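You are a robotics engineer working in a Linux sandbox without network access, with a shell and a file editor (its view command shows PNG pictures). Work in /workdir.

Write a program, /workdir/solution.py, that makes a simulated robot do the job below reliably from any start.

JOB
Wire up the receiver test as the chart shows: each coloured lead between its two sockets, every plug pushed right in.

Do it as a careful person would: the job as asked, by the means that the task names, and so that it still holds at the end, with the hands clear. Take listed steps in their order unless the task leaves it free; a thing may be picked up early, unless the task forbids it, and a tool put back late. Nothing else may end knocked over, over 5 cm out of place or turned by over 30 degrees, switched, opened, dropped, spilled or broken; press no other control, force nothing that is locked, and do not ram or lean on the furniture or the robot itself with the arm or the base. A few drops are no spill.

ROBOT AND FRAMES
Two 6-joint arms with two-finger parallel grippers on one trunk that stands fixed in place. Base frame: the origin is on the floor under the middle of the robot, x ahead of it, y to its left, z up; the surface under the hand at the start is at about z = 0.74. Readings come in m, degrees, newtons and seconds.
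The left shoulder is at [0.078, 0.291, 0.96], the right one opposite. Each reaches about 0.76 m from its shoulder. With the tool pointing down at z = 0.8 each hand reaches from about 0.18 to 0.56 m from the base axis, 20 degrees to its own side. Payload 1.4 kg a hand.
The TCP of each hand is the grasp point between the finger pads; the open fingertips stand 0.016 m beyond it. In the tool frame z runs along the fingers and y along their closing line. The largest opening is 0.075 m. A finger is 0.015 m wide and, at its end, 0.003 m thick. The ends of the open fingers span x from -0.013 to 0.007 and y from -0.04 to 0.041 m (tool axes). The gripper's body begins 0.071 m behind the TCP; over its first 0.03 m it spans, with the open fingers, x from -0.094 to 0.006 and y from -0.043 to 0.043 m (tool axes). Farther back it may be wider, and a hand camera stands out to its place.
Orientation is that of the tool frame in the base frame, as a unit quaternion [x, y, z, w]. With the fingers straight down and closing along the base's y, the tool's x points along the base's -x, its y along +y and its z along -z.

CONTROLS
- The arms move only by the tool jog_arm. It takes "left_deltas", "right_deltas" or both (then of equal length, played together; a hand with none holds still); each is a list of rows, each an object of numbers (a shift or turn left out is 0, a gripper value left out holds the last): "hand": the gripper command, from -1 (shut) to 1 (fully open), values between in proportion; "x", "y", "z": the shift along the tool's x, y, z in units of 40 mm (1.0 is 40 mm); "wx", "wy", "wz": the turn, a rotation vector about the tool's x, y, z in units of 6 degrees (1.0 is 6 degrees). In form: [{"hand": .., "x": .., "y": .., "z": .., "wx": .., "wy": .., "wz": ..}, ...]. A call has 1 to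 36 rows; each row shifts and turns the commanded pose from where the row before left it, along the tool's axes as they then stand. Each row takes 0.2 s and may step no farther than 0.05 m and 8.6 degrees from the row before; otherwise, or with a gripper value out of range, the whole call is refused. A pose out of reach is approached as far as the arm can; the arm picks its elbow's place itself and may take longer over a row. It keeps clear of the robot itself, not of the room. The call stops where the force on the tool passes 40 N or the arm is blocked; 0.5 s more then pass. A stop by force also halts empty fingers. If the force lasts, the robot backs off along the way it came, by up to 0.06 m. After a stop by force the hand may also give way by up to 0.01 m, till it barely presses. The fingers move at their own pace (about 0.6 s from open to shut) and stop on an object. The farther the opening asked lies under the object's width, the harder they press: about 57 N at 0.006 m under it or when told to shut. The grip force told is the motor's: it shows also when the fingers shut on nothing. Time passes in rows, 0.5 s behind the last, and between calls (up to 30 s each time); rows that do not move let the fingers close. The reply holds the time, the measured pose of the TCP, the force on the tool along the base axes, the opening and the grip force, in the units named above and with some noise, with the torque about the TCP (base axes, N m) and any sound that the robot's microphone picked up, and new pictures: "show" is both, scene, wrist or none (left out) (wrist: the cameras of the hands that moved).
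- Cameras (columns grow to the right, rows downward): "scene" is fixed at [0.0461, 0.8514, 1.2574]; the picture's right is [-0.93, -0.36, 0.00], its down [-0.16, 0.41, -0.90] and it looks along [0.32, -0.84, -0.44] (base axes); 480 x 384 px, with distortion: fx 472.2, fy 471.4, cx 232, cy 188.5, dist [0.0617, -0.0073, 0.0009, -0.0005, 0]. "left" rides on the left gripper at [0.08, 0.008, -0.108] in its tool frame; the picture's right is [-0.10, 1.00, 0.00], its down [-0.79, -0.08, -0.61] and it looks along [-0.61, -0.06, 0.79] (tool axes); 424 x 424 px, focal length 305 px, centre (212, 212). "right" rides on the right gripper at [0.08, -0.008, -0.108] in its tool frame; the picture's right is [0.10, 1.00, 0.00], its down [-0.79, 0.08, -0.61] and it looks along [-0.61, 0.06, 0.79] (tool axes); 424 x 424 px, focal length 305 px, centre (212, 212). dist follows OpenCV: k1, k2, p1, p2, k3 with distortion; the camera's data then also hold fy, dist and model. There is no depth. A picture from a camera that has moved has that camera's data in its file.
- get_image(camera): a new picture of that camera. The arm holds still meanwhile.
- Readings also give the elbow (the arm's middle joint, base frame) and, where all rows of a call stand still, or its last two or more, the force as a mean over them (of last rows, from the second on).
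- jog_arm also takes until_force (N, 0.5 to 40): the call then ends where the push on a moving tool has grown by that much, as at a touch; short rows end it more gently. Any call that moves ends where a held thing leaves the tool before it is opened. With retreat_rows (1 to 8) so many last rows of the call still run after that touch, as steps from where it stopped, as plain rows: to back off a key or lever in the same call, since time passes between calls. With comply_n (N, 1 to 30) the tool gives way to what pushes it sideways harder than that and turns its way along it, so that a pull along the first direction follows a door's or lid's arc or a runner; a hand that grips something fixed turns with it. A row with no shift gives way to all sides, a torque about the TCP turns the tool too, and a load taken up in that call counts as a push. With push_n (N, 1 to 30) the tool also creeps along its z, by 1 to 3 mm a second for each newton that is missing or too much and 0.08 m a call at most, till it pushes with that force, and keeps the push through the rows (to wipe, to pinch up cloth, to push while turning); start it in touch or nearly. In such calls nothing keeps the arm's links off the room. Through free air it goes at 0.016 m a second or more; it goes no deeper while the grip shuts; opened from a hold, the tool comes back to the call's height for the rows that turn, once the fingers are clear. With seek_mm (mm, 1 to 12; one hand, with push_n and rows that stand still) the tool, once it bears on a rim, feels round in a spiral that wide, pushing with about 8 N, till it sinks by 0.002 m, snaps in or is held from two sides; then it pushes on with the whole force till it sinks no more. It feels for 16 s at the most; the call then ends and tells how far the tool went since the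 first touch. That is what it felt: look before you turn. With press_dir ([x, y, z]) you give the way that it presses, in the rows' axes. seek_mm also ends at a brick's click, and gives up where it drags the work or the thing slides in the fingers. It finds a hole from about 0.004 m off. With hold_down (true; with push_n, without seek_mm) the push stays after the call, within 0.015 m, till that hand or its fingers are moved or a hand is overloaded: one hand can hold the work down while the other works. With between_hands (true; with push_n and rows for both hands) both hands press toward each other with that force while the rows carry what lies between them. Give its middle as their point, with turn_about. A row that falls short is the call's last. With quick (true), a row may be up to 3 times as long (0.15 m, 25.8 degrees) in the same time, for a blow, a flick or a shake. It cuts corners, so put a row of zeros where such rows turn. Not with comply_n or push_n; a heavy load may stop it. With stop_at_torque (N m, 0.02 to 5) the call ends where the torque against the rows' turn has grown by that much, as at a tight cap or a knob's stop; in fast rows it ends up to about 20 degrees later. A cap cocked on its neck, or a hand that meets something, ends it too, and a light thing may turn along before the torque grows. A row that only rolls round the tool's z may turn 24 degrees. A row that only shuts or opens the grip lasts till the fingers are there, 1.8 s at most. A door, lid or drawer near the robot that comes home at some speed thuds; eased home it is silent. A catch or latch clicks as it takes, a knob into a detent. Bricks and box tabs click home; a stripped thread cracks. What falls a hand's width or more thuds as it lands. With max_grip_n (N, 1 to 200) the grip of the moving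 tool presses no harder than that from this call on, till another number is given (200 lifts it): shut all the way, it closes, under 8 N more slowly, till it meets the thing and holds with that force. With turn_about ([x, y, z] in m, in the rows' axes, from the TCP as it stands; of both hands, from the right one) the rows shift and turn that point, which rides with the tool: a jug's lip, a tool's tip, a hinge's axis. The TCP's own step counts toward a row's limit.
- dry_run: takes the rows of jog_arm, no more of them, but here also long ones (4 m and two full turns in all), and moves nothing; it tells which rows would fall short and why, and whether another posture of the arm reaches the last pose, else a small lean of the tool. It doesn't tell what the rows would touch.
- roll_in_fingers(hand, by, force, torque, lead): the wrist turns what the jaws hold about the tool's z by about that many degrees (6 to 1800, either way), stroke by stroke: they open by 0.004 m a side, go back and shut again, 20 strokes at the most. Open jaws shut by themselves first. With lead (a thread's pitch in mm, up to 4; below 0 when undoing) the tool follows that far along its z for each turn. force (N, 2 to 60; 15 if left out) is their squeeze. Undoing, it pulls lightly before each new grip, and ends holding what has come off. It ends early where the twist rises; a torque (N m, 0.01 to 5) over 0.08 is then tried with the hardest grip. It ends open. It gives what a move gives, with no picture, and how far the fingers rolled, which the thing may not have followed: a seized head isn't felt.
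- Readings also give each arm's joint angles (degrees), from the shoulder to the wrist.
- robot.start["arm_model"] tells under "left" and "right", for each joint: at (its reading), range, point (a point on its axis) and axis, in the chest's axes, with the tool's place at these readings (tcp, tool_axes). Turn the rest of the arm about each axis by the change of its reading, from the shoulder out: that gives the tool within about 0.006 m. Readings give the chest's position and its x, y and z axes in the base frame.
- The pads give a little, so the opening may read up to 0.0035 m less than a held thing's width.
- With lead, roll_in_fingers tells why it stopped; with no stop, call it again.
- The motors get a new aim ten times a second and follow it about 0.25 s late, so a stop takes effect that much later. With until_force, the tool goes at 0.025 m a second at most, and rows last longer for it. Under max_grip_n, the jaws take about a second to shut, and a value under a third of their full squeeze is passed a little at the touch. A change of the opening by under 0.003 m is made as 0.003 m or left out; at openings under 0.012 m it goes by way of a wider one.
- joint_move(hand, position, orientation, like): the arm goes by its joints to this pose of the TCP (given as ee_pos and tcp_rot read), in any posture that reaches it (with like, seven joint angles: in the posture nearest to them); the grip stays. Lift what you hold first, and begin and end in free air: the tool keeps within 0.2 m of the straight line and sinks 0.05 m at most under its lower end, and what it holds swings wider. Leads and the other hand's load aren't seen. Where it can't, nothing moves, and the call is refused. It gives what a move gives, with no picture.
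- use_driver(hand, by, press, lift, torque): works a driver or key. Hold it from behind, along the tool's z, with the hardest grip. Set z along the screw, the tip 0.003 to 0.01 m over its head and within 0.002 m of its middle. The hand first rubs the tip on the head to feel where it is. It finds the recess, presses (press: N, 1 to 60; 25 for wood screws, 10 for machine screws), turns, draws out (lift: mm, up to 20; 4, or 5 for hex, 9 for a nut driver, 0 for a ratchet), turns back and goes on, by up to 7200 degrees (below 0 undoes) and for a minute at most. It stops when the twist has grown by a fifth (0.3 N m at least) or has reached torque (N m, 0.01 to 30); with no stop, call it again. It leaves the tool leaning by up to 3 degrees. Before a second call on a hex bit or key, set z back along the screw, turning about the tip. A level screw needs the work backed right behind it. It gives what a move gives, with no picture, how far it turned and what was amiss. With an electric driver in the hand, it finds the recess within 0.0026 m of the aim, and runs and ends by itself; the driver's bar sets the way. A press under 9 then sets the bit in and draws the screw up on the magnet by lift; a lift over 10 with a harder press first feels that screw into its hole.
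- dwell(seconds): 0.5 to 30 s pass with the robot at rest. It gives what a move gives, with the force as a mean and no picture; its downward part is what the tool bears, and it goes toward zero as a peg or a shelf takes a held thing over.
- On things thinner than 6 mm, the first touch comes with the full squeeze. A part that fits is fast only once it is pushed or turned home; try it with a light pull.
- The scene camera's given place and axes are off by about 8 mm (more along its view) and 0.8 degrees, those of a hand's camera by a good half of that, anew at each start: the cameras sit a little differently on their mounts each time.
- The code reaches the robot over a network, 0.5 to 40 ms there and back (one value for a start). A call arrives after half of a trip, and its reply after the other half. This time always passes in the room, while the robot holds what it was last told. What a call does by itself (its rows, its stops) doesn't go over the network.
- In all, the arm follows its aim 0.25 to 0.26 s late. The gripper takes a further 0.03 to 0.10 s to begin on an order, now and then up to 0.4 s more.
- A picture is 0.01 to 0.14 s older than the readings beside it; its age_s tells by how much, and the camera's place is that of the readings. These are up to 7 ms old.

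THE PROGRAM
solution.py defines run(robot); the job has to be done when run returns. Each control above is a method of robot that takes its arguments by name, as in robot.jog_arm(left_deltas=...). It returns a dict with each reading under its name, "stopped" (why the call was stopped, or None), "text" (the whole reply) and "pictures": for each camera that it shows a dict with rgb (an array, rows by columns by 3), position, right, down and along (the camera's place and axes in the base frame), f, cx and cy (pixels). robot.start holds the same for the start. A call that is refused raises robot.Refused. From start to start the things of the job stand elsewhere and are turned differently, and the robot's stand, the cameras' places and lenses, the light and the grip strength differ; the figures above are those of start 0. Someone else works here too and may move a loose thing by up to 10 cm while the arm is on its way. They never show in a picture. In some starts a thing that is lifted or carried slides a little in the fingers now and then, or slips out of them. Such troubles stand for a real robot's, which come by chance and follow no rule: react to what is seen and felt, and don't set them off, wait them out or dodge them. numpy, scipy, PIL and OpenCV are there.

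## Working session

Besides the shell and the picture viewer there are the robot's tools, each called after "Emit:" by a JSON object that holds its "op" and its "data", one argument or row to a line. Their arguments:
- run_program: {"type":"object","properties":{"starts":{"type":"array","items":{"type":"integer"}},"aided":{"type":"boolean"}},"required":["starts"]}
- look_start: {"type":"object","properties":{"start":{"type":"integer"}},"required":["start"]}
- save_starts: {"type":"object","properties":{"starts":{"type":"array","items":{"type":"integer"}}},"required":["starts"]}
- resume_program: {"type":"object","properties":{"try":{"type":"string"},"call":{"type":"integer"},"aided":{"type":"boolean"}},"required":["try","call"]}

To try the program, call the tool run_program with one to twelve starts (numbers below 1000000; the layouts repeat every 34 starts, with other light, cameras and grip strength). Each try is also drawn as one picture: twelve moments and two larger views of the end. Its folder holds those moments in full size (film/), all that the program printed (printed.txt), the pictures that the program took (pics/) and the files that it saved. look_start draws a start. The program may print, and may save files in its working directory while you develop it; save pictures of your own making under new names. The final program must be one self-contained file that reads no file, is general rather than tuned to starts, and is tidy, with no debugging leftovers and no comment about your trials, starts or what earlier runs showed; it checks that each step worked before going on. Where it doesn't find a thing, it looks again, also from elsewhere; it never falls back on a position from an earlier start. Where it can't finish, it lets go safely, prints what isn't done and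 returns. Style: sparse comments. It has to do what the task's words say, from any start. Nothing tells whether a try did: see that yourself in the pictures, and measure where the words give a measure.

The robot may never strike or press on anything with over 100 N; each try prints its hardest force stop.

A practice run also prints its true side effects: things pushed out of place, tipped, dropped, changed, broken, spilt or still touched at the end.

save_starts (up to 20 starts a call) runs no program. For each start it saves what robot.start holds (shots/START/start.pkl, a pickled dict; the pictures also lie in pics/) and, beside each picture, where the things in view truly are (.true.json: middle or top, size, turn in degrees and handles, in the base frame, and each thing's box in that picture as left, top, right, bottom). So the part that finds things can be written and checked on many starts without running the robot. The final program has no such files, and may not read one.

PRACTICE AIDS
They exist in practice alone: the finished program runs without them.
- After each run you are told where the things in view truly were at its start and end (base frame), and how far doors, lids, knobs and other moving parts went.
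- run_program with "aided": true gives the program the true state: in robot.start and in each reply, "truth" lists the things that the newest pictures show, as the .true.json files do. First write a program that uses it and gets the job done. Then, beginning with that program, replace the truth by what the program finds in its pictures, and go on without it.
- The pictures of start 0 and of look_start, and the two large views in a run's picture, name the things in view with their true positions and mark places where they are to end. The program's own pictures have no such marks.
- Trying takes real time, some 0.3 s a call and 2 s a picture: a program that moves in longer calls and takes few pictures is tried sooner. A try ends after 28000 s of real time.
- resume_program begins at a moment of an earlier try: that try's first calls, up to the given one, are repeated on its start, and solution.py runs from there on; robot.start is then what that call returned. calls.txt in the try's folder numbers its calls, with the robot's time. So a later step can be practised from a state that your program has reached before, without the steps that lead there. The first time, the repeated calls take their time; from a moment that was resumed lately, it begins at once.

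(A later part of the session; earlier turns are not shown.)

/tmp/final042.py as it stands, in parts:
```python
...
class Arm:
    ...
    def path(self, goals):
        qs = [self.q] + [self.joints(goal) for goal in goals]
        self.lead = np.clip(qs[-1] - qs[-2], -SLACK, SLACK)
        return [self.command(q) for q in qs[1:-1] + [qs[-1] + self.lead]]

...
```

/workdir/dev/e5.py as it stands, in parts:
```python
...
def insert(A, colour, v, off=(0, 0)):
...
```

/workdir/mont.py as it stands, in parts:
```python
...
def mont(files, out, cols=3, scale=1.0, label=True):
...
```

```bash
cd /workdir && cat src/c_panel.py src/e_chart.py src/f_kin.py | grep -v '^\s*trace('; sed -n '1,/^def fit_plug/p;/^def lying_plugs/,$p' src/d_plug.py
```

```text
def rigid(X, outward):
    return lambda view, T: (place(T, X), outward @ T[:3, :3].T)


def panel_edges():
    X, normals = [], []
    for y, a in itertools.product(SOCKET_Y, np.arange(16) * np.pi / 8):
        n = np.array([0, np.cos(a), np.sin(a)])
        X.append([0, y, SOCKET_Z] + SOCKET_RADIUS * n)
        normals.append(n)
    for y, side in itertools.product(BOX_Y, (-1, 1)):
        X += [[0, y + t, 0.0449 + side * 0.0382] for t in np.linspace(-0.07, 0.07, 24)]
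        X += [[0, y + side * 0.0751, z] for z in np.linspace(0.012, 0.078, 12)]
        normals += [[0, 0, -side]] * 24 + [[0, -side, 0]] * 12
    normals = np.array(normals, float)
    return np.array(X, float), np.stack([np.cross(normals, [1, 0, 0]), normals], 1)


PANEL = panel_edges()
SOCKETS = np.c_[np.zeros(12), SOCKET_Y, np.full(12, SOCKET_Z)]


def round_spots(view, smallest, largest):
    """Middles of the dark round spots in a picture."""
    grey = view.log.mean(-1)
    dark = (grey < cv2.morphologyEx(grey, cv2.MORPH_CLOSE, np.ones((largest, largest))) - 0.35).astype(np.uint8)
    spots = []
    for contour in cv2.findContours(dark, cv2.RETR_LIST, cv2.CHAIN_APPROX_NONE)[0]:
        if len(contour) >= 2 * smallest and cv2.contourArea(contour, True) < 0:
            middle, (a, b), _ = cv2.fitEllipse(contour)
            oval = np.pi * a * b / 4
            if smallest < a and b < min(largest, 2 * a) and abs(cv2.contourArea(contour) - oval) < 0.06 * oval:
                spots.append(middle)
    return np.array(spots).reshape(-1, 2)


def boxes_in_order(view, board):
    for k, y in enumerate(BOX_Y):
        top, face = (view.project(place(board, [[x, y + t, z] for t in np.linspace(-0.06, 0.06, 13)]))
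                     for x, z in ((0.004, BOX_TOP), (0, 0.036)))
        seen = view.sees(top) & view.sees(face)
        if seen.sum() > 4:
            r, g, b = np.median(view.lookup(view.log, top[seen]) - view.lookup(view.log, face[seen]), 0)
            if np.linalg.norm(BOX_TINTS - [r - g, b - g], axis=1).argmin() != k:
                return False
    return True


def search_board(view):
    """The board's pose from a picture alone, or None."""
    spots = round_spots(view, 6, 27)
    guesses = []
    for (a, b), yaw in itertools.product(itertools.permutations(spots, 2), (-9, -3, 3, 9)):
        R = turn('z', yaw)
        rays = np.c_[(np.array([a, b]) - view.centre) / view.f, [1, 1]] @ view.T[:3, :3].T @ R
        rays /= rays[:, :1]
        span = rays[0] - rays[1]
        if span[1] < 4 * abs(span[2]):
            continue
        lean = R @ turn('x', np.degrees(np.arctan2(span[2], span[1])))
        for i, j in itertools.combinations(range(12), 2):
            p = view.T[:3, 3] + R @ rays[0] * (SOCKET_Y[i] - SOCKET_Y[j]) / np.linalg.norm(span) - lean @ SOCKETS[i]
            if abs(p[2] - MAT_HEIGHT) < 0.06:
                uv = view.project(place(pose(p, lean), SOCKETS))
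                miss = np.linalg.norm(uv[view.sees(uv, 8), None] - spots, axis=2).min(1)
                guesses.append(((1.5 * np.exp(-(miss / 4) ** 2) - 0.5).sum(), pose(p, lean)))
    for _, T in sorted(guesses, key=lambda g: -g[0])[:30]:
        T, found, seen = align(view, view.smooth.min(-1), rigid(*PANEL), T, T[:3, 3], [0.02] * 3 + [0.08] * 3,
                               (5, 4, 3, 2, 1.5))
        if found > max(100, 0.75 * seen) and boxes_in_order(view, T):
            return T
    return None


def track_board(view, guess):
    """The board's pose near a guess, or None."""
    image, fits = view.smooth.min(-1), []
    X, outward = rigid(*PANEL)(view, guess)
    near = view.sees(view.project(X), -10)
    if near.sum() < 40:
        return None
    pivot = X[near].mean(0)
    scale = (pivot - view.T[:3, 3]) @ view.T[:3, 2] / view.f
    for depth, roll in itertools.product((0, -0.008, 0.008), (0, -0.03, 0.03)):
        start = np.r_[depth * view.T[:3, 2], roll * view.T[:3, 2]]
        shift = best_shift(view, image, *view.edges(place(about(pivot, start), X[near]), outward[near]), 24)
        start[:3] += view.T[:3, :2] @ shift * scale
        T, found, seen = align(view, image, rigid(*PANEL), guess, pivot, [0.008] * 3 + [0.03] * 3,
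                               (6, 4, 3, 2, 1.5), start)
        fits.append((T, found, seen))
        if found > 0.7 * seen:
            break
    T, found, seen = max(fits, key=lambda fit: fit[1])
    return T if found > max(40, 0.4 * seen) else None


def finger_edges(gap):
    X, outward = [], []
    for side in (-1, 1):
        corners = (FINGER + [0, gap / 2, 0]) * [1, side, 1]
        for a, b, n in zip(corners, corners[1:], (9, 8, 3, 2, 12, 12)):
            X += [a + (b - a) * t for t in (np.arange(n) + 0.7) / (n + 0.4)]
            outward += [[unit(b - a), side * np.cross(unit(b - a), [-0.5, 0, 0.86])]] * n
    return np.array(X), np.array(outward)


def find_mount(view, given):
    """The camera's true pose on the tool, from the outlines of the fingers; or None."""
    view.T, image, (X, outward) = given, view.smooth.mean(-1), finger_edges(view.gap)
    fits = []
    for depth in np.arange(-0.016, 0.017, 0.004):
        shift = best_shift(view, image, *view.edges(X + depth * given[:3, 2], outward), 44)
        start = np.r_[given[:3, :3] @ np.r_[shift / view.f * 0.13, depth], 0, 0, 0]
        fits.append(align(view, image, rigid(X, outward), np.eye(4), given[:3, 3], [0.01] * 3 + [0.008] * 3,
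                          (6, 4, 3, 2, 1.5), start, floor=0.1))
    T, found, seen = max(fits, key=lambda fit: fit[1])
    return inv(T) @ given if found > 0.7 * seen else None


def finger_mask(view, tool, gap):
    mask = np.zeros_like(view.hidden)
    outline = np.r_[FINGER, [[0.007, 0.036, -0.06], [-0.046, 0.036, -0.06]]] + [0, gap / 2, 0]
    for side in (-1, 1):
        uv = view.project(place(tool, outline * [1, side, 1]))
        cv2.fillPoly(mask, [np.round(uv).astype(np.int32)], 1)
        mask[int(uv[0, 1]) - 10:] = 1
    return cv2.dilate(mask, np.ones((5, 5)))


def chart_dots(ink):
    """The chart's row of twelve dots, spaced like the sockets and seen in perspective; or None."""
    ink = cv2.GaussianBlur(ink, (0, 0), 2.2)
    (yy, yx), (_, xx) = (np.gradient(g) for g in np.gradient(ink))
    dot = np.sqrt(np.maximum(xx * yy - yx ** 2, 0)) * (xx < 0)
    spots = np.argwhere((dot == cv2.dilate(dot, np.ones((7, 7)))) & (dot > 0.013))[:, ::-1]
    ends = np.array([(a, b) for a, b in itertools.permutations(spots, 2)
                     if a[0] - b[0] > max(90, 2.5 * abs(a[1] - b[1]))])
    if not len(ends):
        return None
    t, lean = (SOCKET_Y[0] - SOCKET_Y) / np.ptp(SOCKET_Y), np.exp(np.linspace(-0.5, 0.5, 41))[:, None]
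    t = (lean * t / (1 - t + lean * t))[..., None]
    rows = np.round(ends[:, 0, None, None] * (1 - t) + ends[:, 1, None, None] * t).astype(int).reshape(-1, 12, 2)
    gaps = (rows[:, 1:] + rows[:, :-1]) // 2
    found = np.minimum(cv2.dilate(dot, np.ones((3, 3))), 0.035)[rows[..., 1], rows[..., 0]]
    score = found.mean(1) + found.min(1) - 0.05 * ink[gaps[..., 1], gaps[..., 0]].mean(1)
    return rows[score.argmax()] if score.max() > 0.02 else None


def chart_wiring(view):
    """The two sockets of each lead, from the colours of the lines that leave the chart's dots; or None."""
    paper = cv2.morphologyEx(view.smooth, cv2.MORPH_CLOSE, np.ones((21, 21)))
    shade, light = view.smooth / paper, paper.mean(-1)
    dots = chart_dots((1 - shade.mean(-1)) * (light > 0.7 * np.percentile(light, 97)))
    if dots is None:
        return None
    u, v = (dots[0] - dots[-1]) / 11
    slants = np.array([[[v + slant * u, slant * v - u]] for slant in np.linspace(-0.6, 0.6, 13)])
    rays = np.median(view.lookup(shade, dots[:, None, None] + slants * np.linspace(0.4, 1.2, 9)[:, None]), 2)
    miss = rays[np.arange(12), rays.min(-1).argmin(1), None] - list(INKS.values())
    inks = np.linalg.norm(miss - 0.5 * miss.mean(-1, keepdims=True), axis=-1).argmin(1)
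    wiring = {colour: tuple(np.flatnonzero(inks == k).tolist()) for k, colour in enumerate(INKS)}
    return wiring if all(len(sockets) == 2 for sockets in wiring.values()) else None


class Chain:
    """One arm's kinematics."""
    JOINTS = [0, 1, 3, 4, 5, 6]

    def __init__(self, model, chest):
        self.zero = np.radians(model['at'])[self.JOINTS]
        self.points = place(chest, np.array(model['point'])[self.JOINTS])
        self.axes = unit(np.array(model['axis'])[self.JOINTS]) @ chest[:3, :3].T
        self.tool = chest @ pose(model['tcp'], upright(np.array(model['tool_axes']).T))

    def forward(self, q):
        T, axes, points = np.eye(4), [], []
        for axis, point, angle in zip(self.axes, self.points, q - self.zero):
            axes.append(T[:3, :3] @ axis)
            points.append(place(T, point))
            T = T @ about(point, np.r_[0, 0, 0, axis * angle])
        T = T @ self.tool
        return T, np.c_[np.cross(axes, T[:3, 3] - points), axes].T

    def solve(self, goal, q):
        for _ in range(20):
            T, J = self.forward(q)
            miss = np.r_[goal[:3, 3] - T[:3, 3], rotvec(goal[:3, :3] @ T[:3, :3].T)]
            if np.abs(miss).max() < 1e-6:
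                break
            step = np.linalg.solve(J.T @ J + 1e-7 * np.eye(6), J.T @ miss)
            q = q + step * min(1, 0.4 / np.abs(step).max())
        return q


def plug_outline(view, T):
    """The silhouette of a plug's body, a box with rounded edges."""
    rounding, E = 0.0012, np.eye(3)
    half = np.array([(PLUG_FRONT - PLUG_REAR) / 2, PLUG_HALF, PLUG_HALF]) - rounding
    middle = E[0] * (PLUG_FRONT + PLUG_REAR) / 2
    eye = place(inv(T), view.T[:3, 3])
    X, outward = [], []
    for axis, sa, sb in itertools.product(range(3), (-1, 1), (-1, 1)):
        a, b = sa * E[axis - 1], sb * E[axis - 2]
        corner = middle + half * (a + b)
        ray = eye - corner
        if (ray @ a > 0) != (ray @ b > 0):
            n = unit(np.cross(E[axis], ray))
            n *= np.sign(n @ (a + b))
            ts = np.linspace(-0.9, 0.9, 8 if axis else 14) * half[axis]
            X += [corner + t * E[axis] + rounding * n for t in ts]
            outward += [[E[axis], n]] * len(ts)
    return place(T, X), np.array(outward) @ T[:3, :3].T


def tint(log):
    return log[..., [0, 2]] - log[..., [1]]


def on_mat(view):
    u, v = np.meshgrid(*map(np.arange, view.size))
    x, y, _ = np.moveaxis(view.on_plane(np.stack([u, v], -1), 2, 0), -1, 0)
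    return (x < -0.008) & (x > -0.225) & (np.abs(y) < 0.335) & (view.hidden == 0)


def colour_shares(view):
    """How much each pixel looks like each lead's colour, from 0 to 1, judged against the grey mat."""
    mat = on_mat(view)
    grey = np.median(view.log[mat] if mat.sum() > 2000 else view.log.reshape(-1, 3), 0)
    hue = tint(view.log - grey)
    plain = np.clip(2 - np.linalg.norm(hue, axis=-1) / 0.15, 0, 1)
    light = (view.log - grey).mean(-1)
    ground = cv2.medianBlur(np.clip(128 + 100 * light * mat * plain, 0, 255).astype(np.uint8), 91)
    light = light - (ground - 128.0) / 100
    shares = {'black': plain * np.clip((-light - 0.22) / 0.28, 0, 1), 'white': plain * np.clip(light / 0.45, 0, 1)}
    for colour, full in LEAD_TINTS.items():
        share = hue @ full / (np.array(full) @ full)
        astray = np.linalg.norm(hue - share[..., None] * full, axis=-1)
        shares[colour] = np.clip(share / 0.8, 0, 1) * np.clip(2 - astray / 0.2, 0, 1)
    return shares


def plug_contrast(view, colour):
    """An image in which a plug of this colour is darker than what is around it."""
    if colour in LEAD_TINTS:
        return np.exp(-tint(view.log) @ unit(np.array(LEAD_TINTS[colour])) * 0.5)
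    return view.smooth.max(-1) if colour == 'black' else 400 - view.smooth.min(-1)


class Fit(namedtuple('Fit', 'T edges inside around')):
    """A plug's pose, the share of its outline that lies on edges, and the share of its colour in and around it."""

    @property
    def sure(self):
        return self.edges + self.inside - 0.7 * self.around


def fit_plug(view, colour, T, sigma, reaches, starts=((0, 0, 0),), wariness=20):
def lying_plugs(view, colour):
    """The plugs of a colour that lie on the mat, each with a measure of how sure it is."""
    own = (view.shares[colour] * (view.hidden == 0)).astype(np.float32)
    other = 0.6 * np.max([share for name, share in view.shares.items() if name != colour], 0).astype(np.float32)
    spots = np.stack(np.meshgrid(np.arange(-0.3, -0.008, 0.002), np.arange(-0.42, 0.42, 0.002), REST_Z), -1)[:, :, 0]
    uv = view.project(spots)
    cover = cv2.blur(view.lookup(own, uv) * view.sees(uv), (5, 5))
    cover[cv2.blur(cover, (19, 19)) > 0.7] = 0
    plugs = []
    for _ in range(24):
        _, most, _, at = cv2.minMaxLoc(cover)
        if most < 0.6:
            break
        cv2.circle(cover, at, 7, 0, -1)
        score, T = match_plug(view, own, np.maximum(own, other), spots[at[::-1]])
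        if score > 0.3:
            T, edges, inside, _ = fit_plug(view, colour, T, LYING, (4, 3, 2, 1.5), along('x', 0, 9, -9), 10)
            whole = view.sees(view.project(place(T, [[x, 0, 0] for x in (-0.034, -0.015, 0, 0.018)]))).all()
            if whole and T[0, 3] < -0.006:
                plugs.append((score + inside + edges + tail_share(view, own, T) + pin_share(view, T), T))
    return plugs


def apart(a, b):
    """The least distance between the axes of two plugs."""
    axis = along('x', *range(-30, 31, 5))
    return np.linalg.norm(place(a, axis)[:, None] - place(b, axis), axis=-1).min()


def same_plug(a, b):
    return (np.abs(place(inv(b), a[:3, 3])[:2]) < [0.03, 0.009]).all()
```

Emit:
{"op": "run_program", "data": {
  "starts": [336,337,338,339,340,341,342,343,344,345,346,347]
}}

```text
start 336: the program ran to its end; ended at 399 s after 268 calls; force stops 0; side effects: none; picture: runs/042_start336/film.png
truly, at the start (base frame, m): red test lead middle [0.27, 0.268, 0.753]; red banana plug middle [0.358, 0.296, 0.756], turned -91.0 degrees; red banana plug middle [0.357, 0.238, 0.756], turned -91.0 degrees; black test lead middle [0.266, 0.048, 0.753]; black banana plug middle [0.354, 0.076, 0.756], turned -91.0 degrees; black banana plug middle [0.353, 0.018, 0.756], turned -91.0 degrees; yellow test lead middle [0.268, 0.158, 0.753]; yellow banana plug middle [0.356, 0.186, 0.756], turned -91.0 degrees; yellow banana plug middle [0.355, 0.128, 0.756], turned -91.0 degrees; green test lead middle [0.263, -0.172, 0.753]; green banana plug middle [0.351, -0.144, 0.756], turned -91.0 degrees; green banana plug middle [0.35, -0.202, 0.756], turned -91.0 degrees; blue test lead middle [0.264, -0.062, 0.753]; blue banana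 plug middle [0.352, -0.034, 0.756], turned -91.0 degrees; blue banana plug middle [0.351, -0.092, 0.756], turned -91.0 degrees; white test lead middle [0.261, -0.282, 0.753]
truly, at the end (base frame, m): red test lead middle [0.334, 0.159, 0.799]; red banana plug middle [0.406, 0.095, 0.802], turned -91.0 degrees; red banana plug middle [0.409, 0.223, 0.802], turned -91.0 degrees; black test lead middle [0.322, 0.16, 0.786]; black banana plug middle [0.408, 0.183, 0.802], turned -91.0 degrees; black banana plug middle [0.407, 0.135, 0.802], turned -91.0 degrees; yellow test lead middle [0.331, 0.009, 0.789]; yellow banana plug middle [0.404, -0.033, 0.802], turned -91.0 degrees; yellow banana plug middle [0.406, 0.055, 0.802], turned -91.0 degrees; green test lead middle [0.329, -0.025, 0.792]; green banana plug middle [0.404, -0.073, 0.802], turned -91.0 degrees; green banana plug middle [0.405, 0.015, 0.802], turned -91.0 degrees; blue test lead middle [0.32, -0.175, 0.791]; blue banana plug middle [0.403, -0.113, 0.802], turned -91.0 degrees; blue banana plug middle [0.401, -0.241, 0.802], turned -91.0 degrees; white test lead middle [0.321, -0.171, 0.794]
12 of 12 plugs are pushed home.

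start 337: the program ran to its end; ended at 413 s after 276 calls; force stops 0; side effects: none; picture: runs/042_start337/film.png
truly, at the start (base frame, m): red test lead middle [0.284, 0.238, 0.753]; red banana plug middle [0.371, 0.269, 0.756], turned -89.0 degrees; red banana plug middle [0.372, 0.211, 0.756], turned -89.0 degrees; black test lead middle [0.289, 0.019, 0.753]; black banana plug middle [0.376, 0.049, 0.756], turned -89.0 degrees; black banana plug middle [0.377, -0.009, 0.756], turned -89.0 degrees; yellow test lead middle [0.286, 0.128, 0.753]; yellow banana plug middle [0.373, 0.159, 0.756], turned -89.0 degrees; yellow banana plug middle [0.374, 0.101, 0.756], turned -89.0 degrees; green test lead middle [0.294, -0.201, 0.753]; green banana plug middle [0.38, -0.171, 0.756], turned -89.0 degrees; green banana plug middle [0.382, -0.229, 0.756], turned -89.0 degrees; blue test lead middle [0.291, -0.091, 0.753]; blue banana plug middle [0.378, -0.061, 0.756], turned -89.0 degrees; blue banana plug middle [0.379, -0.119, 0.756], turned -89.0 degrees; white test lead middle [0.296, -0.311, 0.753]
truly, at the end (base frame, m): red test lead middle [0.352, 0.132, 0.799]; red banana plug middle [0.427, 0.071, 0.802], turned -89.0 degrees; red banana plug middle [0.424, 0.198, 0.802], turned -88.0 degrees; black test lead middle [0.34, 0.132, 0.785]; black banana plug middle [0.425, 0.159, 0.802], turned -89.0 degrees; black banana plug middle [0.426, 0.111, 0.802], turned -89.0 degrees; yellow test lead middle [0.355, -0.019, 0.789]; yellow banana plug middle [0.43, -0.057, 0.802], turned -89.0 degrees; yellow banana plug middle [0.428, 0.03, 0.802], turned -88.0 degrees; green test lead middle [0.354, -0.052, 0.792]; green banana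 plug middle [0.431, -0.097, 0.802], turned -89.0 degrees; green banana plug middle [0.429, -0.009, 0.802], turned -88.0 degrees; blue test lead middle [0.351, -0.203, 0.791]; blue banana plug middle [0.432, -0.137, 0.802], turned -89.0 degrees; blue banana plug middle [0.434, -0.265, 0.802], turned -89.0 degrees; white test lead middle [0.352, -0.198, 0.794]
12 of 12 plugs are pushed home.

start 338: the program ran to its end; ended at 425 s after 273 calls; force stops 0; side effects: none; picture: runs/042_start338/film.png
truly, at the start (base frame, m): red test lead middle [0.337, 0.245, 0.753]; red banana plug middle [0.424, 0.276, 0.756], turned -89.0 degrees; red banana plug middle [0.425, 0.218, 0.756], turned -89.0 degrees; black test lead middle [0.342, 0.025, 0.753]; black banana plug middle [0.429, 0.056, 0.756], turned -89.0 degrees; black banana plug middle [0.43, -0.002, 0.756], turned -89.0 degrees; yellow test lead middle [0.34, 0.135, 0.753]; yellow banana plug middle [0.426, 0.166, 0.756], turned -89.0 degrees; yellow banana plug middle [0.428, 0.108, 0.756], turned -89.0 degrees; green test lead middle [0.346, -0.195, 0.753]; green banana plug middle [0.433, -0.164, 0.756], turned -89.0 degrees; green banana plug middle [0.434, -0.222, 0.756], turned -89.0 degrees; blue test lead middle [0.344, -0.085, 0.753]; blue banana plug middle [0.431, -0.054, 0.756], turned -89.0 degrees; blue banana plug middle [0.432, -0.112, 0.756], turned -89.0 degrees; white test lead middle [0.349, -0.305, 0.753]
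truly, at the end (base frame, m): red test lead middle [0.406, 0.139, 0.799]; red banana plug middle [0.48, 0.077, 0.802], turned -89.0 degrees; red banana plug middle [0.478, 0.205, 0.802], turned -88.0 degrees; black test lead middle [0.394, 0.139, 0.786]; black banana plug middle [0.479, 0.165, 0.802], turned -89.0 degrees; black banana plug middle [0.48, 0.117, 0.802], turned -89.0 degrees; yellow test lead middle [0.408, -0.012, 0.789]; yellow banana plug middle [0.483, -0.051, 0.802], turned -89.0 degrees; yellow banana plug middle [0.481, 0.037, 0.802], turned -88.0 degrees; green test lead middle [0.408, -0.046, 0.792]; green banana plug middle [0.484, -0.091, 0.802], turned -89.0 degrees; green banana plug middle [0.482, -0.003, 0.802], turned -88.0 degrees; blue test lead middle [0.404, -0.196, 0.791]; blue banana plug middle [0.485, -0.131, 0.802], turned -89.0 degrees; blue banana plug middle [0.488, -0.259, 0.802], turned -89.0 degrees; white test lead middle [0.405, -0.192, 0.794]
12 of 12 plugs are pushed home.

start 339: the program ran to its end; ended at 502 s after 303 calls; force stops 0; side effects: none; picture: runs/042_start339/film.png
truly, at the start (base frame, m): red test lead middle [0.339, 0.352, 0.753]; red banana plug middle [0.426, 0.382, 0.756], turned -89.0 degrees; red banana plug middle [0.427, 0.324, 0.756], turned -89.0 degrees; black test lead middle [0.343, 0.132, 0.753]; black banana plug middle [0.43, 0.162, 0.756], turned -89.0 degrees; black banana plug middle [0.431, 0.104, 0.756], turned -89.0 degrees; yellow test lead middle [0.341, 0.242, 0.753]; yellow banana plug middle [0.428, 0.272, 0.756], turned -89.0 degrees; yellow banana plug middle [0.429, 0.214, 0.756], turned -89.0 degrees; green test lead middle [0.347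, -0.088, 0.753]; green banana plug middle [0.434, -0.058, 0.756], turned -89.0 degrees; green banana plug middle [0.435, -0.116, 0.756], turned -89.0 degrees; blue test lead middle [0.345, 0.022, 0.753]; blue banana plug middle [0.432, 0.052, 0.756], turned -89.0 degrees; blue banana plug middle [0.433, -0.006, 0.756], turned -89.0 degrees; white test lead middle [0.349, -0.198, 0.753]
truly, at the end (base frame, m): red test lead middle [0.408, 0.245, 0.799]; red banana plug middle [0.482, 0.183, 0.802], turned -89.0 degrees; red banana plug middle [0.48, 0.311, 0.802], turned -89.0 degrees; black test lead middle [0.396, 0.245, 0.785]; black banana plug middle [0.48, 0.271, 0.802], turned -89.0 degrees; black banana plug middle [0.481, 0.223, 0.802], turned -89.0 degrees; yellow test lead middle [0.41, 0.093, 0.788]; yellow banana plug middle [0.484, 0.055, 0.802], turned -89.0 degrees; yellow banana plug middle [0.483, 0.143, 0.802], turned -89.0 degrees; green test lead middle [0.409, 0.062, 0.796]; green banana plug middle [0.485, 0.015, 0.802], turned -89.0 degrees; green banana plug middle [0.483, 0.103, 0.802], turned -89.0 degrees; blue test lead middle [0.405, -0.09, 0.791]; blue banana plug middle [0.486, -0.025, 0.802], turned -89.0 degrees; blue banana plug middle [0.488, -0.153, 0.802], turned -89.0 degrees; white test lead middle [0.406, -0.085, 0.794]
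Planning anew: the green plug did not go in.
12 of 12 plugs are pushed home.

start 340: the program ran to its end; ended at 485 s after 370 calls; force stops 0; side effects: none; picture: runs/042_start340/film.png
truly, at the start (base frame, m): red test lead middle [0.244, 0.302, 0.753]; red banana plug middle [0.332, 0.331, 0.756], turned -90.0 degrees; red banana plug middle [0.331, 0.273, 0.756], turned -90.0 degrees; black test lead middle [0.243, 0.082, 0.753]; black banana plug middle [0.33, 0.111, 0.756], turned -90.0 degrees; black banana plug middle [0.33, 0.053, 0.756], turned -90.0 degrees; yellow test lead middle [0.243, 0.192, 0.753]; yellow banana plug middle [0.331, 0.221, 0.756], turned -90.0 degrees; yellow banana plug middle [0.331, 0.163, 0.756], turned -90.0 degrees; green test lead middle [0.241, -0.138, 0.753]; green banana plug middle [0.329, -0.109, 0.756], turned -90.0 degrees; green banana plug middle [0.329, -0.167, 0.756], turned -90.0 degrees; blue test lead middle [0.242, -0.028, 0.753]; blue banana plug middle [0.33, 0.001, 0.756], turned -90.0 degrees; blue banana plug middle [0.329, -0.057, 0.756], turned -90.0 degrees; white test lead middle [0.241, -0.248, 0.753]
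truly, at the end (base frame, m): red test lead middle [0.31, 0.194, 0.799]; red banana plug middle [0.383, 0.13, 0.802], turned -91.0 degrees; red banana plug middle [0.383, 0.258, 0.802], turned -90.0 degrees; black test lead middle [0.298, 0.194, 0.786]; black banana plug middle [0.383, 0.218, 0.802], turned -90.0 degrees; black banana plug middle [0.383, 0.17, 0.802], turned -90.0 degrees; yellow test lead middle [0.308, 0.043, 0.789]; yellow banana plug middle [0.382, 0.002, 0.802], turned -91.0 degrees; yellow banana plug middle [0.382, 0.09, 0.802], turned -90.0 degrees; green test lead middle [0.306, 0.01, 0.792]; green banana plug middle [0.381, -0.038, 0.802], turned -91.0 degrees; green banana plug middle [0.382, 0.05, 0.802], turned -90.0 degrees; blue test lead middle [0.299, -0.141, 0.79]; blue banana plug middle [0.381, -0.078, 0.802], turned -90.0 degrees; blue banana plug middle [0.38, -0.205, 0.802], turned -91.0 degrees; white test lead middle [0.3, -0.136, 0.794]
Planning anew: no arm reaches the white plug.
Planning anew: no arm reaches the white plug.
12 of 12 plugs are pushed home.

start 341: the program ran to its end; ended at 460 s after 290 calls; force stops 0; side effects: none; picture: runs/042_start341/film.png
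truly, at the start (base frame, m): red test lead middle [0.292, 0.201, 0.753]; red banana plug middle [0.38, 0.229, 0.756], turned -91.0 degrees; red banana plug middle [0.379, 0.171, 0.756], turned -91.0 degrees; black test lead middle [0.288, -0.019, 0.753]; black banana plug middle [0.376, 0.009, 0.756], turned -91.0 degrees; black banana plug middle [0.375, -0.049, 0.756], turned -91.0 degrees; yellow test lead middle [0.29, 0.091, 0.753]; yellow banana plug middle [0.378, 0.119, 0.756], turned -91.0 degrees; yellow banana plug middle [0.377, 0.061, 0.756], turned -91.0 degrees; green test lead middle [0.284, -0.239, 0.753]; green banana plug middle [0.372, -0.211, 0.756], turned -91.0 degrees; green banana plug middle [0.371, -0.269, 0.756], turned -91.0 degrees; blue test lead middle [0.286, -0.129, 0.753]; blue banana plug middle [0.374, -0.101, 0.756], turned -91.0 degrees; blue banana plug middle [0.373, -0.159, 0.756], turned -91.0 degrees; white test lead middle [0.282, -0.349, 0.753]
truly, at the end (base frame, m): red test lead middle [0.357, 0.093, 0.791]; red banana plug middle [0.429, 0.028, 0.802], turned -92.0 degrees; red banana plug middle [0.432, 0.155, 0.802], turned -91.0 degrees; black test lead middle [0.347, 0.077, 0.791]; black banana plug middle [0.431, 0.115, 0.802], turned -91.0 degrees; black banana plug middle [0.43, 0.068, 0.802], turned -91.0 degrees; yellow test lead middle [0.353, -0.058, 0.789]; yellow banana plug middle [0.427, -0.1, 0.802], turned -91.0 degrees; yellow banana plug middle [0.429, -0.013, 0.802], turned -91.0 degrees; green test lead middle [0.352, -0.092, 0.792]; green banana plug middle [0.426, -0.14, 0.802], turned -91.0 degrees; green banana plug middle [0.428, -0.052, 0.802], turned -91.0 degrees; blue test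 lead middle [0.342, -0.243, 0.791]; blue banana plug middle [0.425, -0.181, 0.802], turned -91.0 degrees; blue banana plug middle [0.423, -0.308, 0.802], turned -92.0 degrees; white test lead middle [0.344, -0.238, 0.794]
12 of 12 plugs are pushed home.

start 342: the program ran to its end; ended at 420 s after 272 calls; force stops 0; side effects: none; picture: runs/042_start342/film.png
truly, at the start (base frame, m): red test lead middle [0.381, 0.364, 0.753]; red banana plug middle [0.469, 0.393, 0.756], turned -90.0 degrees; red banana plug middle [0.468, 0.335, 0.756], turned -90.0 degrees; black test lead middle [0.38, 0.144, 0.753]; black banana plug middle [0.468, 0.173, 0.756], turned -90.0 degrees; black banana plug middle [0.468, 0.115, 0.756], turned -90.0 degrees; yellow test lead middle [0.381, 0.254, 0.753]; yellow banana plug middle [0.468, 0.283, 0.756], turned -90.0 degrees; yellow banana plug middle [0.468, 0.225, 0.756], turned -90.0 degrees; green test lead middle [0.379, -0.076, 0.753]; green banana plug middle [0.467, -0.047, 0.756], turned -90.0 degrees; green banana plug middle [0.467, -0.105, 0.756], turned -90.0 degrees; blue test lead middle [0.38, 0.034, 0.753]; blue banana plug middle [0.467, 0.063, 0.756], turned -90.0 degrees; blue banana plug middle [0.467, 0.005, 0.756], turned -90.0 degrees; white test lead middle [0.379, -0.186, 0.753]
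truly, at the end (base frame, m): red test lead middle [0.447, 0.255, 0.799]; red banana plug middle [0.52, 0.192, 0.802], turned -90.0 degrees; red banana plug middle [0.521, 0.32, 0.802], turned -90.0 degrees; black test lead middle [0.435, 0.256, 0.785]; black banana plug middle [0.52, 0.28, 0.802], turned -90.0 degrees; black banana plug middle [0.52, 0.232, 0.802], turned -90.0 degrees; yellow test lead middle [0.446, 0.105, 0.789]; yellow banana plug middle [0.52, 0.064, 0.802], turned -91.0 degrees; yellow banana plug middle [0.52, 0.152, 0.802], turned -90.0 degrees; green test lead middle [0.444, 0.072, 0.792]; green banana plug middle [0.52, 0.024, 0.802], turned -91.0 degrees; green banana plug middle [0.52, 0.112, 0.802], turned -90.0 degrees; blue test lead middle [0.437, -0.079, 0.791]; blue banana plug middle [0.519, -0.016, 0.802], turned -90.0 degrees; blue banana plug middle [0.519, -0.143, 0.802], turned -91.0 degrees; white test lead middle [0.438, -0.075, 0.794]
12 of 12 plugs are pushed home.

start 343: the program ran to its end; ended at 449 s after 290 calls; force stops 0; side effects: none; picture: runs/042_start343/film.png
truly, at the start (base frame, m): red test lead middle [0.281, 0.297, 0.753]; red banana plug middle [0.37, 0.321, 0.756], turned -93.0 degrees; red banana plug middle [0.366, 0.263, 0.756], turned -93.0 degrees; black test lead middle [0.268, 0.077, 0.753]; black banana plug middle [0.357, 0.101, 0.756], turned -93.0 degrees; black banana plug middle [0.354, 0.043, 0.756], turned -93.0 degrees; yellow test lead middle [0.274, 0.187, 0.753]; yellow banana plug middle [0.363, 0.211, 0.756], turned -93.0 degrees; yellow banana plug middle [0.36, 0.153, 0.756], turned -93.0 degrees; green test lead middle [0.256, -0.142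, 0.753]; green banana plug middle [0.345, -0.118, 0.756], turned -93.0 degrees; green banana plug middle [0.342, -0.176, 0.756], turned -93.0 degrees; blue test lead middle [0.262, -0.033, 0.753]; blue banana plug middle [0.351, -0.008, 0.756], turned -93.0 degrees; blue banana plug middle [0.348, -0.066, 0.756], turned -93.0 degrees; white test lead middle [0.25, -0.252, 0.753]
truly, at the end (base frame, m): red test lead middle [0.341, 0.186, 0.8]; red banana plug middle [0.411, 0.119, 0.802], turned -94.0 degrees; red banana plug middle [0.418, 0.246, 0.802], turned -93.0 degrees; black test lead middle [0.329, 0.186, 0.786]; black banana plug middle [0.415, 0.206, 0.802], turned -93.0 degrees; black banana plug middle [0.413, 0.158, 0.802], turned -93.0 degrees; yellow test lead middle [0.332, 0.035, 0.789]; yellow banana plug middle [0.403, -0.009, 0.802], turned -94.0 degrees; green test lead middle [0.329, 0.002, 0.792]; green banana plug middle [0.401, -0.049, 0.802], turned -94.0 degrees; green banana plug middle [0.406, 0.038, 0.802], turned -93.0 degrees; blue test lead middle [0.313, -0.148, 0.792]; blue banana plug middle [0.399, -0.09, 0.802], turned -93.0 degrees; blue banana plug middle [0.392, -0.217, 0.802], turned -94.0 degrees; white test lead middle [0.315, -0.145, 0.795]; white banana plug middle [0.394, -0.177, 0.802], turned -93.0 degrees
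12 of 12 plugs are pushed home.

start 344: the program ran to its end; ended at 484 s after 341 calls; force stops 0; side effects: none; picture: runs/042_start344/film.png
truly, at the start (base frame, m): red test lead middle [0.236, 0.353, 0.753]; red banana plug middle [0.324, 0.383, 0.756], turned -89.0 degrees; red banana plug middle [0.324, 0.325, 0.756], turned -89.0 degrees; black test lead middle [0.239, 0.133, 0.753]; black banana plug middle [0.326, 0.163, 0.756], turned -89.0 degrees; black banana plug middle [0.327, 0.105, 0.756], turned -89.0 degrees; yellow test lead middle [0.238, 0.243, 0.753]; yellow banana plug middle [0.325, 0.273, 0.756], turned -89.0 degrees; yellow banana plug middle [0.326, 0.215, 0.756], turned -89.0 degrees; green test lead middle [0.242, -0.087, 0.753]; green banana plug middle [0.329, -0.057, 0.756], turned -89.0 degrees; green banana plug middle [0.33, -0.115, 0.756], turned -89.0 degrees; blue test lead middle [0.24, 0.023, 0.753]; blue banana plug middle [0.328, 0.053, 0.756], turned -89.0 degrees; blue banana plug middle [0.328, -0.005, 0.756], turned -89.0 degrees; white test lead middle [0.243, -0.197, 0.753]
truly, at the end (base frame, m): red test lead middle [0.304, 0.246, 0.799]; red banana plug middle [0.378, 0.184, 0.802], turned -90.0 degrees; red banana plug middle [0.376, 0.312, 0.802], turned -89.0 degrees; black test lead middle [0.292, 0.246, 0.786]; black banana plug middle [0.377, 0.272, 0.802], turned -89.0 degrees; black banana plug middle [0.377, 0.224, 0.802], turned -89.0 degrees; yellow test lead middle [0.305, 0.095, 0.789]; yellow banana plug middle [0.379, 0.056, 0.802], turned -90.0 degrees; yellow banana plug middle [0.378, 0.144, 0.802], turned -89.0 degrees; green test lead middle [0.304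, 0.061, 0.793]; green banana plug middle [0.38, 0.016, 0.802], turned -90.0 degrees; green banana plug middle [0.379, 0.104, 0.802], turned -89.0 degrees; blue test lead middle [0.299, -0.089, 0.791]; blue banana plug middle [0.38, -0.024, 0.802], turned -89.0 degrees; blue banana plug middle [0.382, -0.152, 0.802], turned -90.0 degrees; white test lead middle [0.301, -0.084, 0.794]
12 of 12 plugs are pushed home.

start 345: the program ran to its end; ended at 412 s after 272 calls; force stops 0; side effects: none; picture: runs/042_start345/film.png
truly, at the start (base frame, m): red test lead middle [0.284, 0.214, 0.753]; red banana plug middle [0.371, 0.243, 0.756], turned -90.0 degrees; red banana plug middle [0.371, 0.185, 0.756], turned -90.0 degrees; black test lead middle [0.284, -0.006, 0.753]; black banana plug middle [0.372, 0.023, 0.756], turned -90.0 degrees; black banana plug middle [0.372, -0.035, 0.756], turned -90.0 degrees; yellow test lead middle [0.284, 0.104, 0.753]; yellow banana plug middle [0.371, 0.133, 0.756], turned -90.0 degrees; yellow banana plug middle [0.372, 0.075, 0.756], turned -90.0 degrees; green test lead middle [0.285, -0.226, 0.753]; green banana plug middle [0.373, -0.197, 0.756], turned -90.0 degrees; green banana plug middle [0.373, -0.255, 0.756], turned -90.0 degrees; blue test lead middle [0.285, -0.116, 0.753]; blue banana plug middle [0.372, -0.087, 0.756], turned -90.0 degrees; blue banana plug middle [0.373, -0.145, 0.756], turned -90.0 degrees; white test lead middle [0.286, -0.336, 0.753]
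truly, at the end (base frame, m): red test lead middle [0.351, 0.106, 0.799]; red banana plug middle [0.424, 0.044, 0.802], turned -90.0 degrees; red banana plug middle [0.423, 0.171, 0.802], turned -89.0 degrees; black test lead middle [0.338, 0.106, 0.786]; black banana plug middle [0.423, 0.131, 0.802], turned -90.0 degrees; black banana plug middle [0.424, 0.083, 0.802], turned -90.0 degrees; yellow test lead middle [0.35, -0.044, 0.789]; yellow banana plug middle [0.424, -0.085, 0.802], turned -90.0 degrees; yellow banana plug middle [0.424, 0.003, 0.802], turned -89.0 degrees; green test lead middle [0.349, -0.078, 0.792]; green banana plug middle [0.424, -0.125, 0.802], turned -90.0 degrees; green banana plug middle [0.424, -0.037, 0.802], turned -89.0 degrees; blue test lead middle [0.343, -0.229, 0.791]; blue banana plug middle [0.425, -0.165, 0.802], turned -90.0 degrees; blue banana plug middle [0.425, -0.292, 0.802], turned -90.0 degrees; white test lead middle [0.344, -0.224, 0.794]
12 of 12 plugs are pushed home.

start 346: the program ran to its end; ended at 427 s after 270 calls; force stops 0; side effects: none; picture: runs/042_start346/film.png
truly, at the start (base frame, m): red test lead middle [0.387, 0.34, 0.753]; red banana plug middle [0.474, 0.371, 0.756], turned -89.0 degrees; red banana plug middle [0.475, 0.313, 0.756], turned -89.0 degrees; black test lead middle [0.392, 0.12, 0.753]; black banana plug middle [0.479, 0.151, 0.756], turned -89.0 degrees; black banana plug middle [0.48, 0.093, 0.756], turned -89.0 degrees; yellow test lead middle [0.39, 0.23, 0.753]; yellow banana plug middle [0.477, 0.261, 0.756], turned -89.0 degrees; yellow banana plug middle [0.478, 0.203, 0.756], turned -89.0 degrees; green test lead middle [0.397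, -0.099, 0.753]; green banana plug middle [0.484, -0.069, 0.756], turned -89.0 degrees; green banana plug middle [0.485, -0.127, 0.756], turned -89.0 degrees; blue test lead middle [0.395, 0.011, 0.753]; blue banana plug middle [0.481, 0.041, 0.756], turned -89.0 degrees; blue banana plug middle [0.483, -0.017, 0.756], turned -89.0 degrees; white test lead middle [0.399, -0.209, 0.753]
truly, at the end (base frame, m): red test lead middle [0.455, 0.236, 0.792]; red banana plug middle [0.531, 0.173, 0.802], turned -89.0 degrees; red banana plug middle [0.528, 0.3, 0.802], turned -89.0 degrees; black test lead middle [0.445, 0.22, 0.791]; black banana plug middle [0.529, 0.26, 0.802], turned -89.0 degrees; black banana plug middle [0.53, 0.212, 0.802], turned -89.0 degrees; yellow test lead middle [0.458, 0.084, 0.789]; yellow banana plug middle [0.533, 0.045, 0.802], turned -89.0 degrees; yellow banana plug middle [0.531, 0.132, 0.802], turned -88.0 degrees; green test lead middle [0.458, 0.05, 0.792]; green banana plug middle [0.534, 0.005, 0.802], turned -89.0 degrees; green banana plug middle [0.532, 0.092, 0.802], turned -88.0 degrees; blue test lead middle [0.455, -0.101, 0.791]; blue banana plug middle [0.535, -0.036, 0.802], turned -88.0 degrees; blue banana plug middle [0.538, -0.163, 0.802], turned -89.0 degrees; white test lead middle [0.456, -0.096, 0.794]
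12 of 12 plugs are pushed home.

start 347: the program ran to its end; ended at 435 s after 287 calls; force stops 0; side effects: none; picture: runs/042_start347/film.png
truly, at the start (base frame, m): red test lead middle [0.254, 0.157, 0.753]; red banana plug middle [0.342, 0.185, 0.756], turned -91.0 degrees; red banana plug middle [0.341, 0.127, 0.756], turned -91.0 degrees; black test lead middle [0.249, -0.063, 0.753]; black banana plug middle [0.338, -0.035, 0.756], turned -91.0 degrees; black banana plug middle [0.336, -0.093, 0.756], turned -91.0 degrees; yellow test lead middle [0.252, 0.047, 0.753]; yellow banana plug middle [0.34, 0.075, 0.756], turned -91.0 degrees; yellow banana plug middle [0.339, 0.017, 0.756], turned -91.0 degrees; green test lead middle [0.245, -0.282, 0.753]; green banana plug middle [0.333, -0.255, 0.756], turned -91.0 degrees; green banana plug middle [0.332, -0.313, 0.756], turned -91.0 degrees; blue test lead middle [0.247, -0.173, 0.753]; blue banana plug middle [0.335, -0.145, 0.756], turned -91.0 degrees; blue banana plug middle [0.334, -0.203, 0.756], turned -91.0 degrees; white test lead middle [0.243, -0.392, 0.753]
truly, at the end (base frame, m): red test lead middle [0.318, 0.05, 0.801]; red banana plug middle [0.39, -0.016, 0.802], turned -92.0 degrees; red banana plug middle [0.392, 0.112, 0.802], turned -91.0 degrees; black test lead middle [0.306, 0.049, 0.785]; black banana plug middle [0.392, 0.072, 0.802], turned -91.0 degrees; black banana plug middle [0.391, 0.024, 0.802], turned -91.0 degrees; yellow test lead middle [0.314, -0.102, 0.788]; yellow banana plug middle [0.387, -0.144, 0.802], turned -92.0 degrees; yellow banana plug middle [0.389, -0.057, 0.802], turned -91.0 degrees; green test lead middle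 [0.312, -0.135, 0.792]; green banana plug middle [0.387, -0.184, 0.802], turned -91.0 degrees; green banana plug middle [0.388, -0.096, 0.802], turned -91.0 degrees; blue test lead middle [0.302, -0.286, 0.79]; blue banana plug middle [0.386, -0.224, 0.802], turned -91.0 degrees; blue banana plug middle [0.383, -0.352, 0.802], turned -92.0 degrees; white test lead middle [0.304, -0.281, 0.794]
12 of 12 plugs are pushed home.
```

```bash
cd /workdir && ls runs/042_start336 runs/042_start336/film; ls runs/042_start336/pics | tail -12; cat mont.py
```

```text
runs/042_start336:
calls.txt
film
film.png
pics
printed.txt
solution.py

runs/042_start336/film:
00_0s.png
01_21s.png
02_38s.png
03_60s.png
04_87s.png
05_116s.png
06_138s.png
07_176s.png
08_224s.png
09_277s.png
10_325s.png
11_399s.png
304_left.json
304_left.png
304_right.json
304_right.png
305_left.json
305_left.png
305_right.json
305_right.png
306_left.json
306_left.png
306_right.json
306_right.png
import sys, cv2, numpy as np
def mont(files, out, cols=3, scale=1.0, label=True):
    ims=[]
    for f in files:
        im=cv2.imread(f) if isinstance(f,str) else f.copy()
        im=cv2.resize(im,None,fx=scale,fy=scale,interpolation=cv2.INTER_CUBIC)
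        if label and isinstance(f,str): cv2.putText(im,f[-32:],(3,12),0,0.4,(0,255,255),1)
        ims.append(im)
    H=max(i.shape[0] for i in ims); W=max(i.shape[1] for i in ims)
    rows=(len(ims)+cols-1)//cols
    M=np.zeros((H*rows,W*cols,3),np.uint8)
    for k,i in enumerate(ims):
        M[k//cols*H:k//cols*H+i.shape[0],k%cols*W:k%cols*W+i.shape[1]]=i
    cv2.imwrite(out,M)
if __name__=='__main__':
    mont(sys.argv[4:],sys.argv[1],int(sys.argv[2]),float(sys.argv[3]))
```

View /workdir/runs/042_start339/film.png

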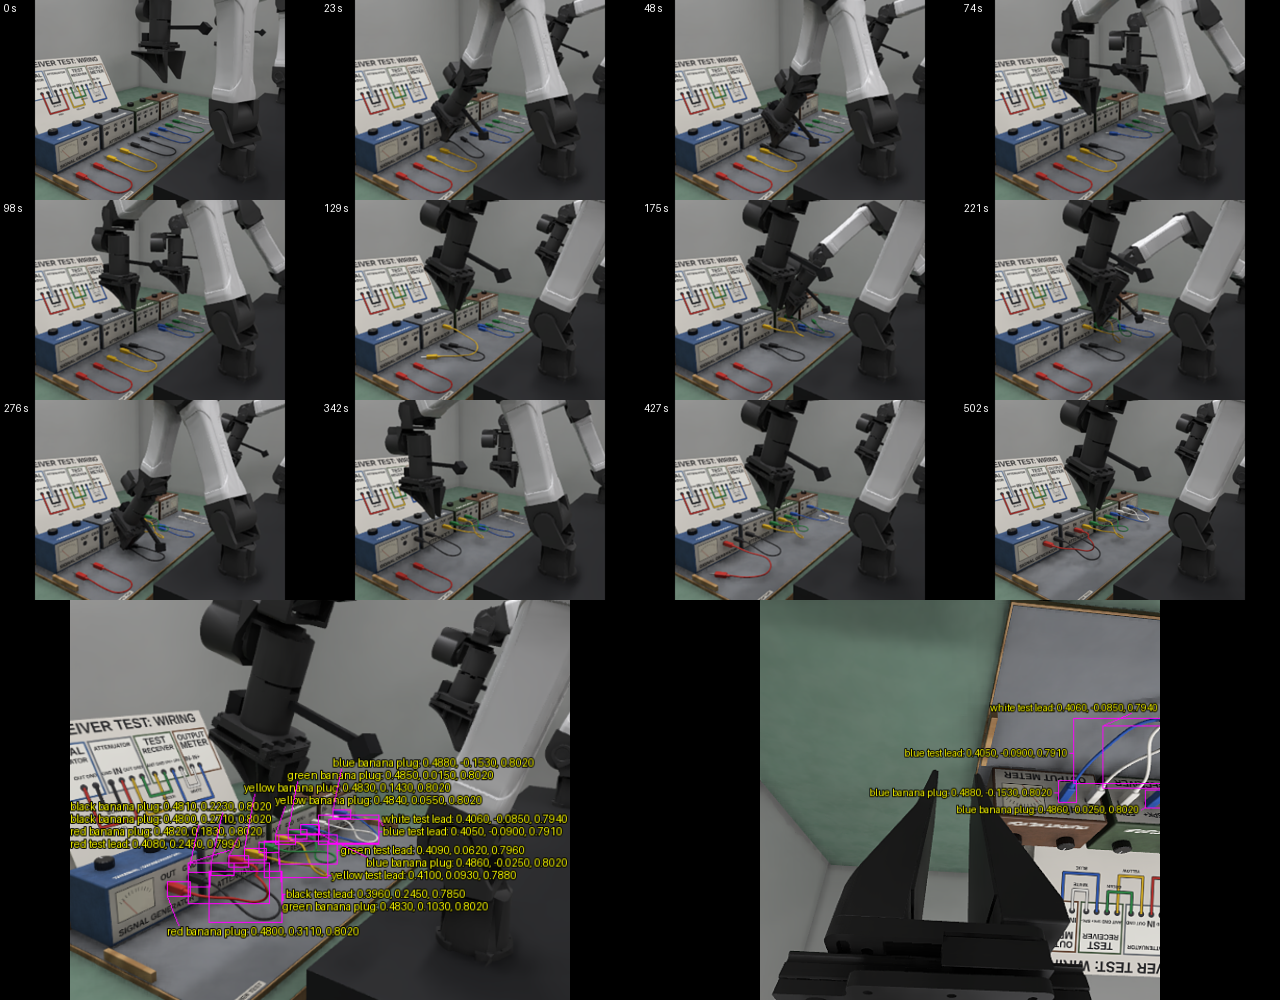

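```bash
cd /workdir && cat > dev/endview.py <<'EOF'
import sys, glob, cv2, numpy as np
sys.path.insert(0,'/workdir'); from mont import mont
ims=[]
side,back=sys.argv[2],int(sys.argv[3])
for d in sorted(glob.glob('/workdir/runs/'+sys.argv[1])):
    f=sorted(glob.glob(d+'/pics/*_%s.png'%side))[-back]
    im=cv2.imread(f)[::-1,::-1][120:330].copy()
    cv2.putText(im,d[-3:],(3,14),0,0.5,(0,255,255),1); ims.append(im)
mont(ims,'/workdir/v/end.png',3,1.5)
EOF
python3 dev/endview.py '042_*' right 1
```

```text
(no output)
```

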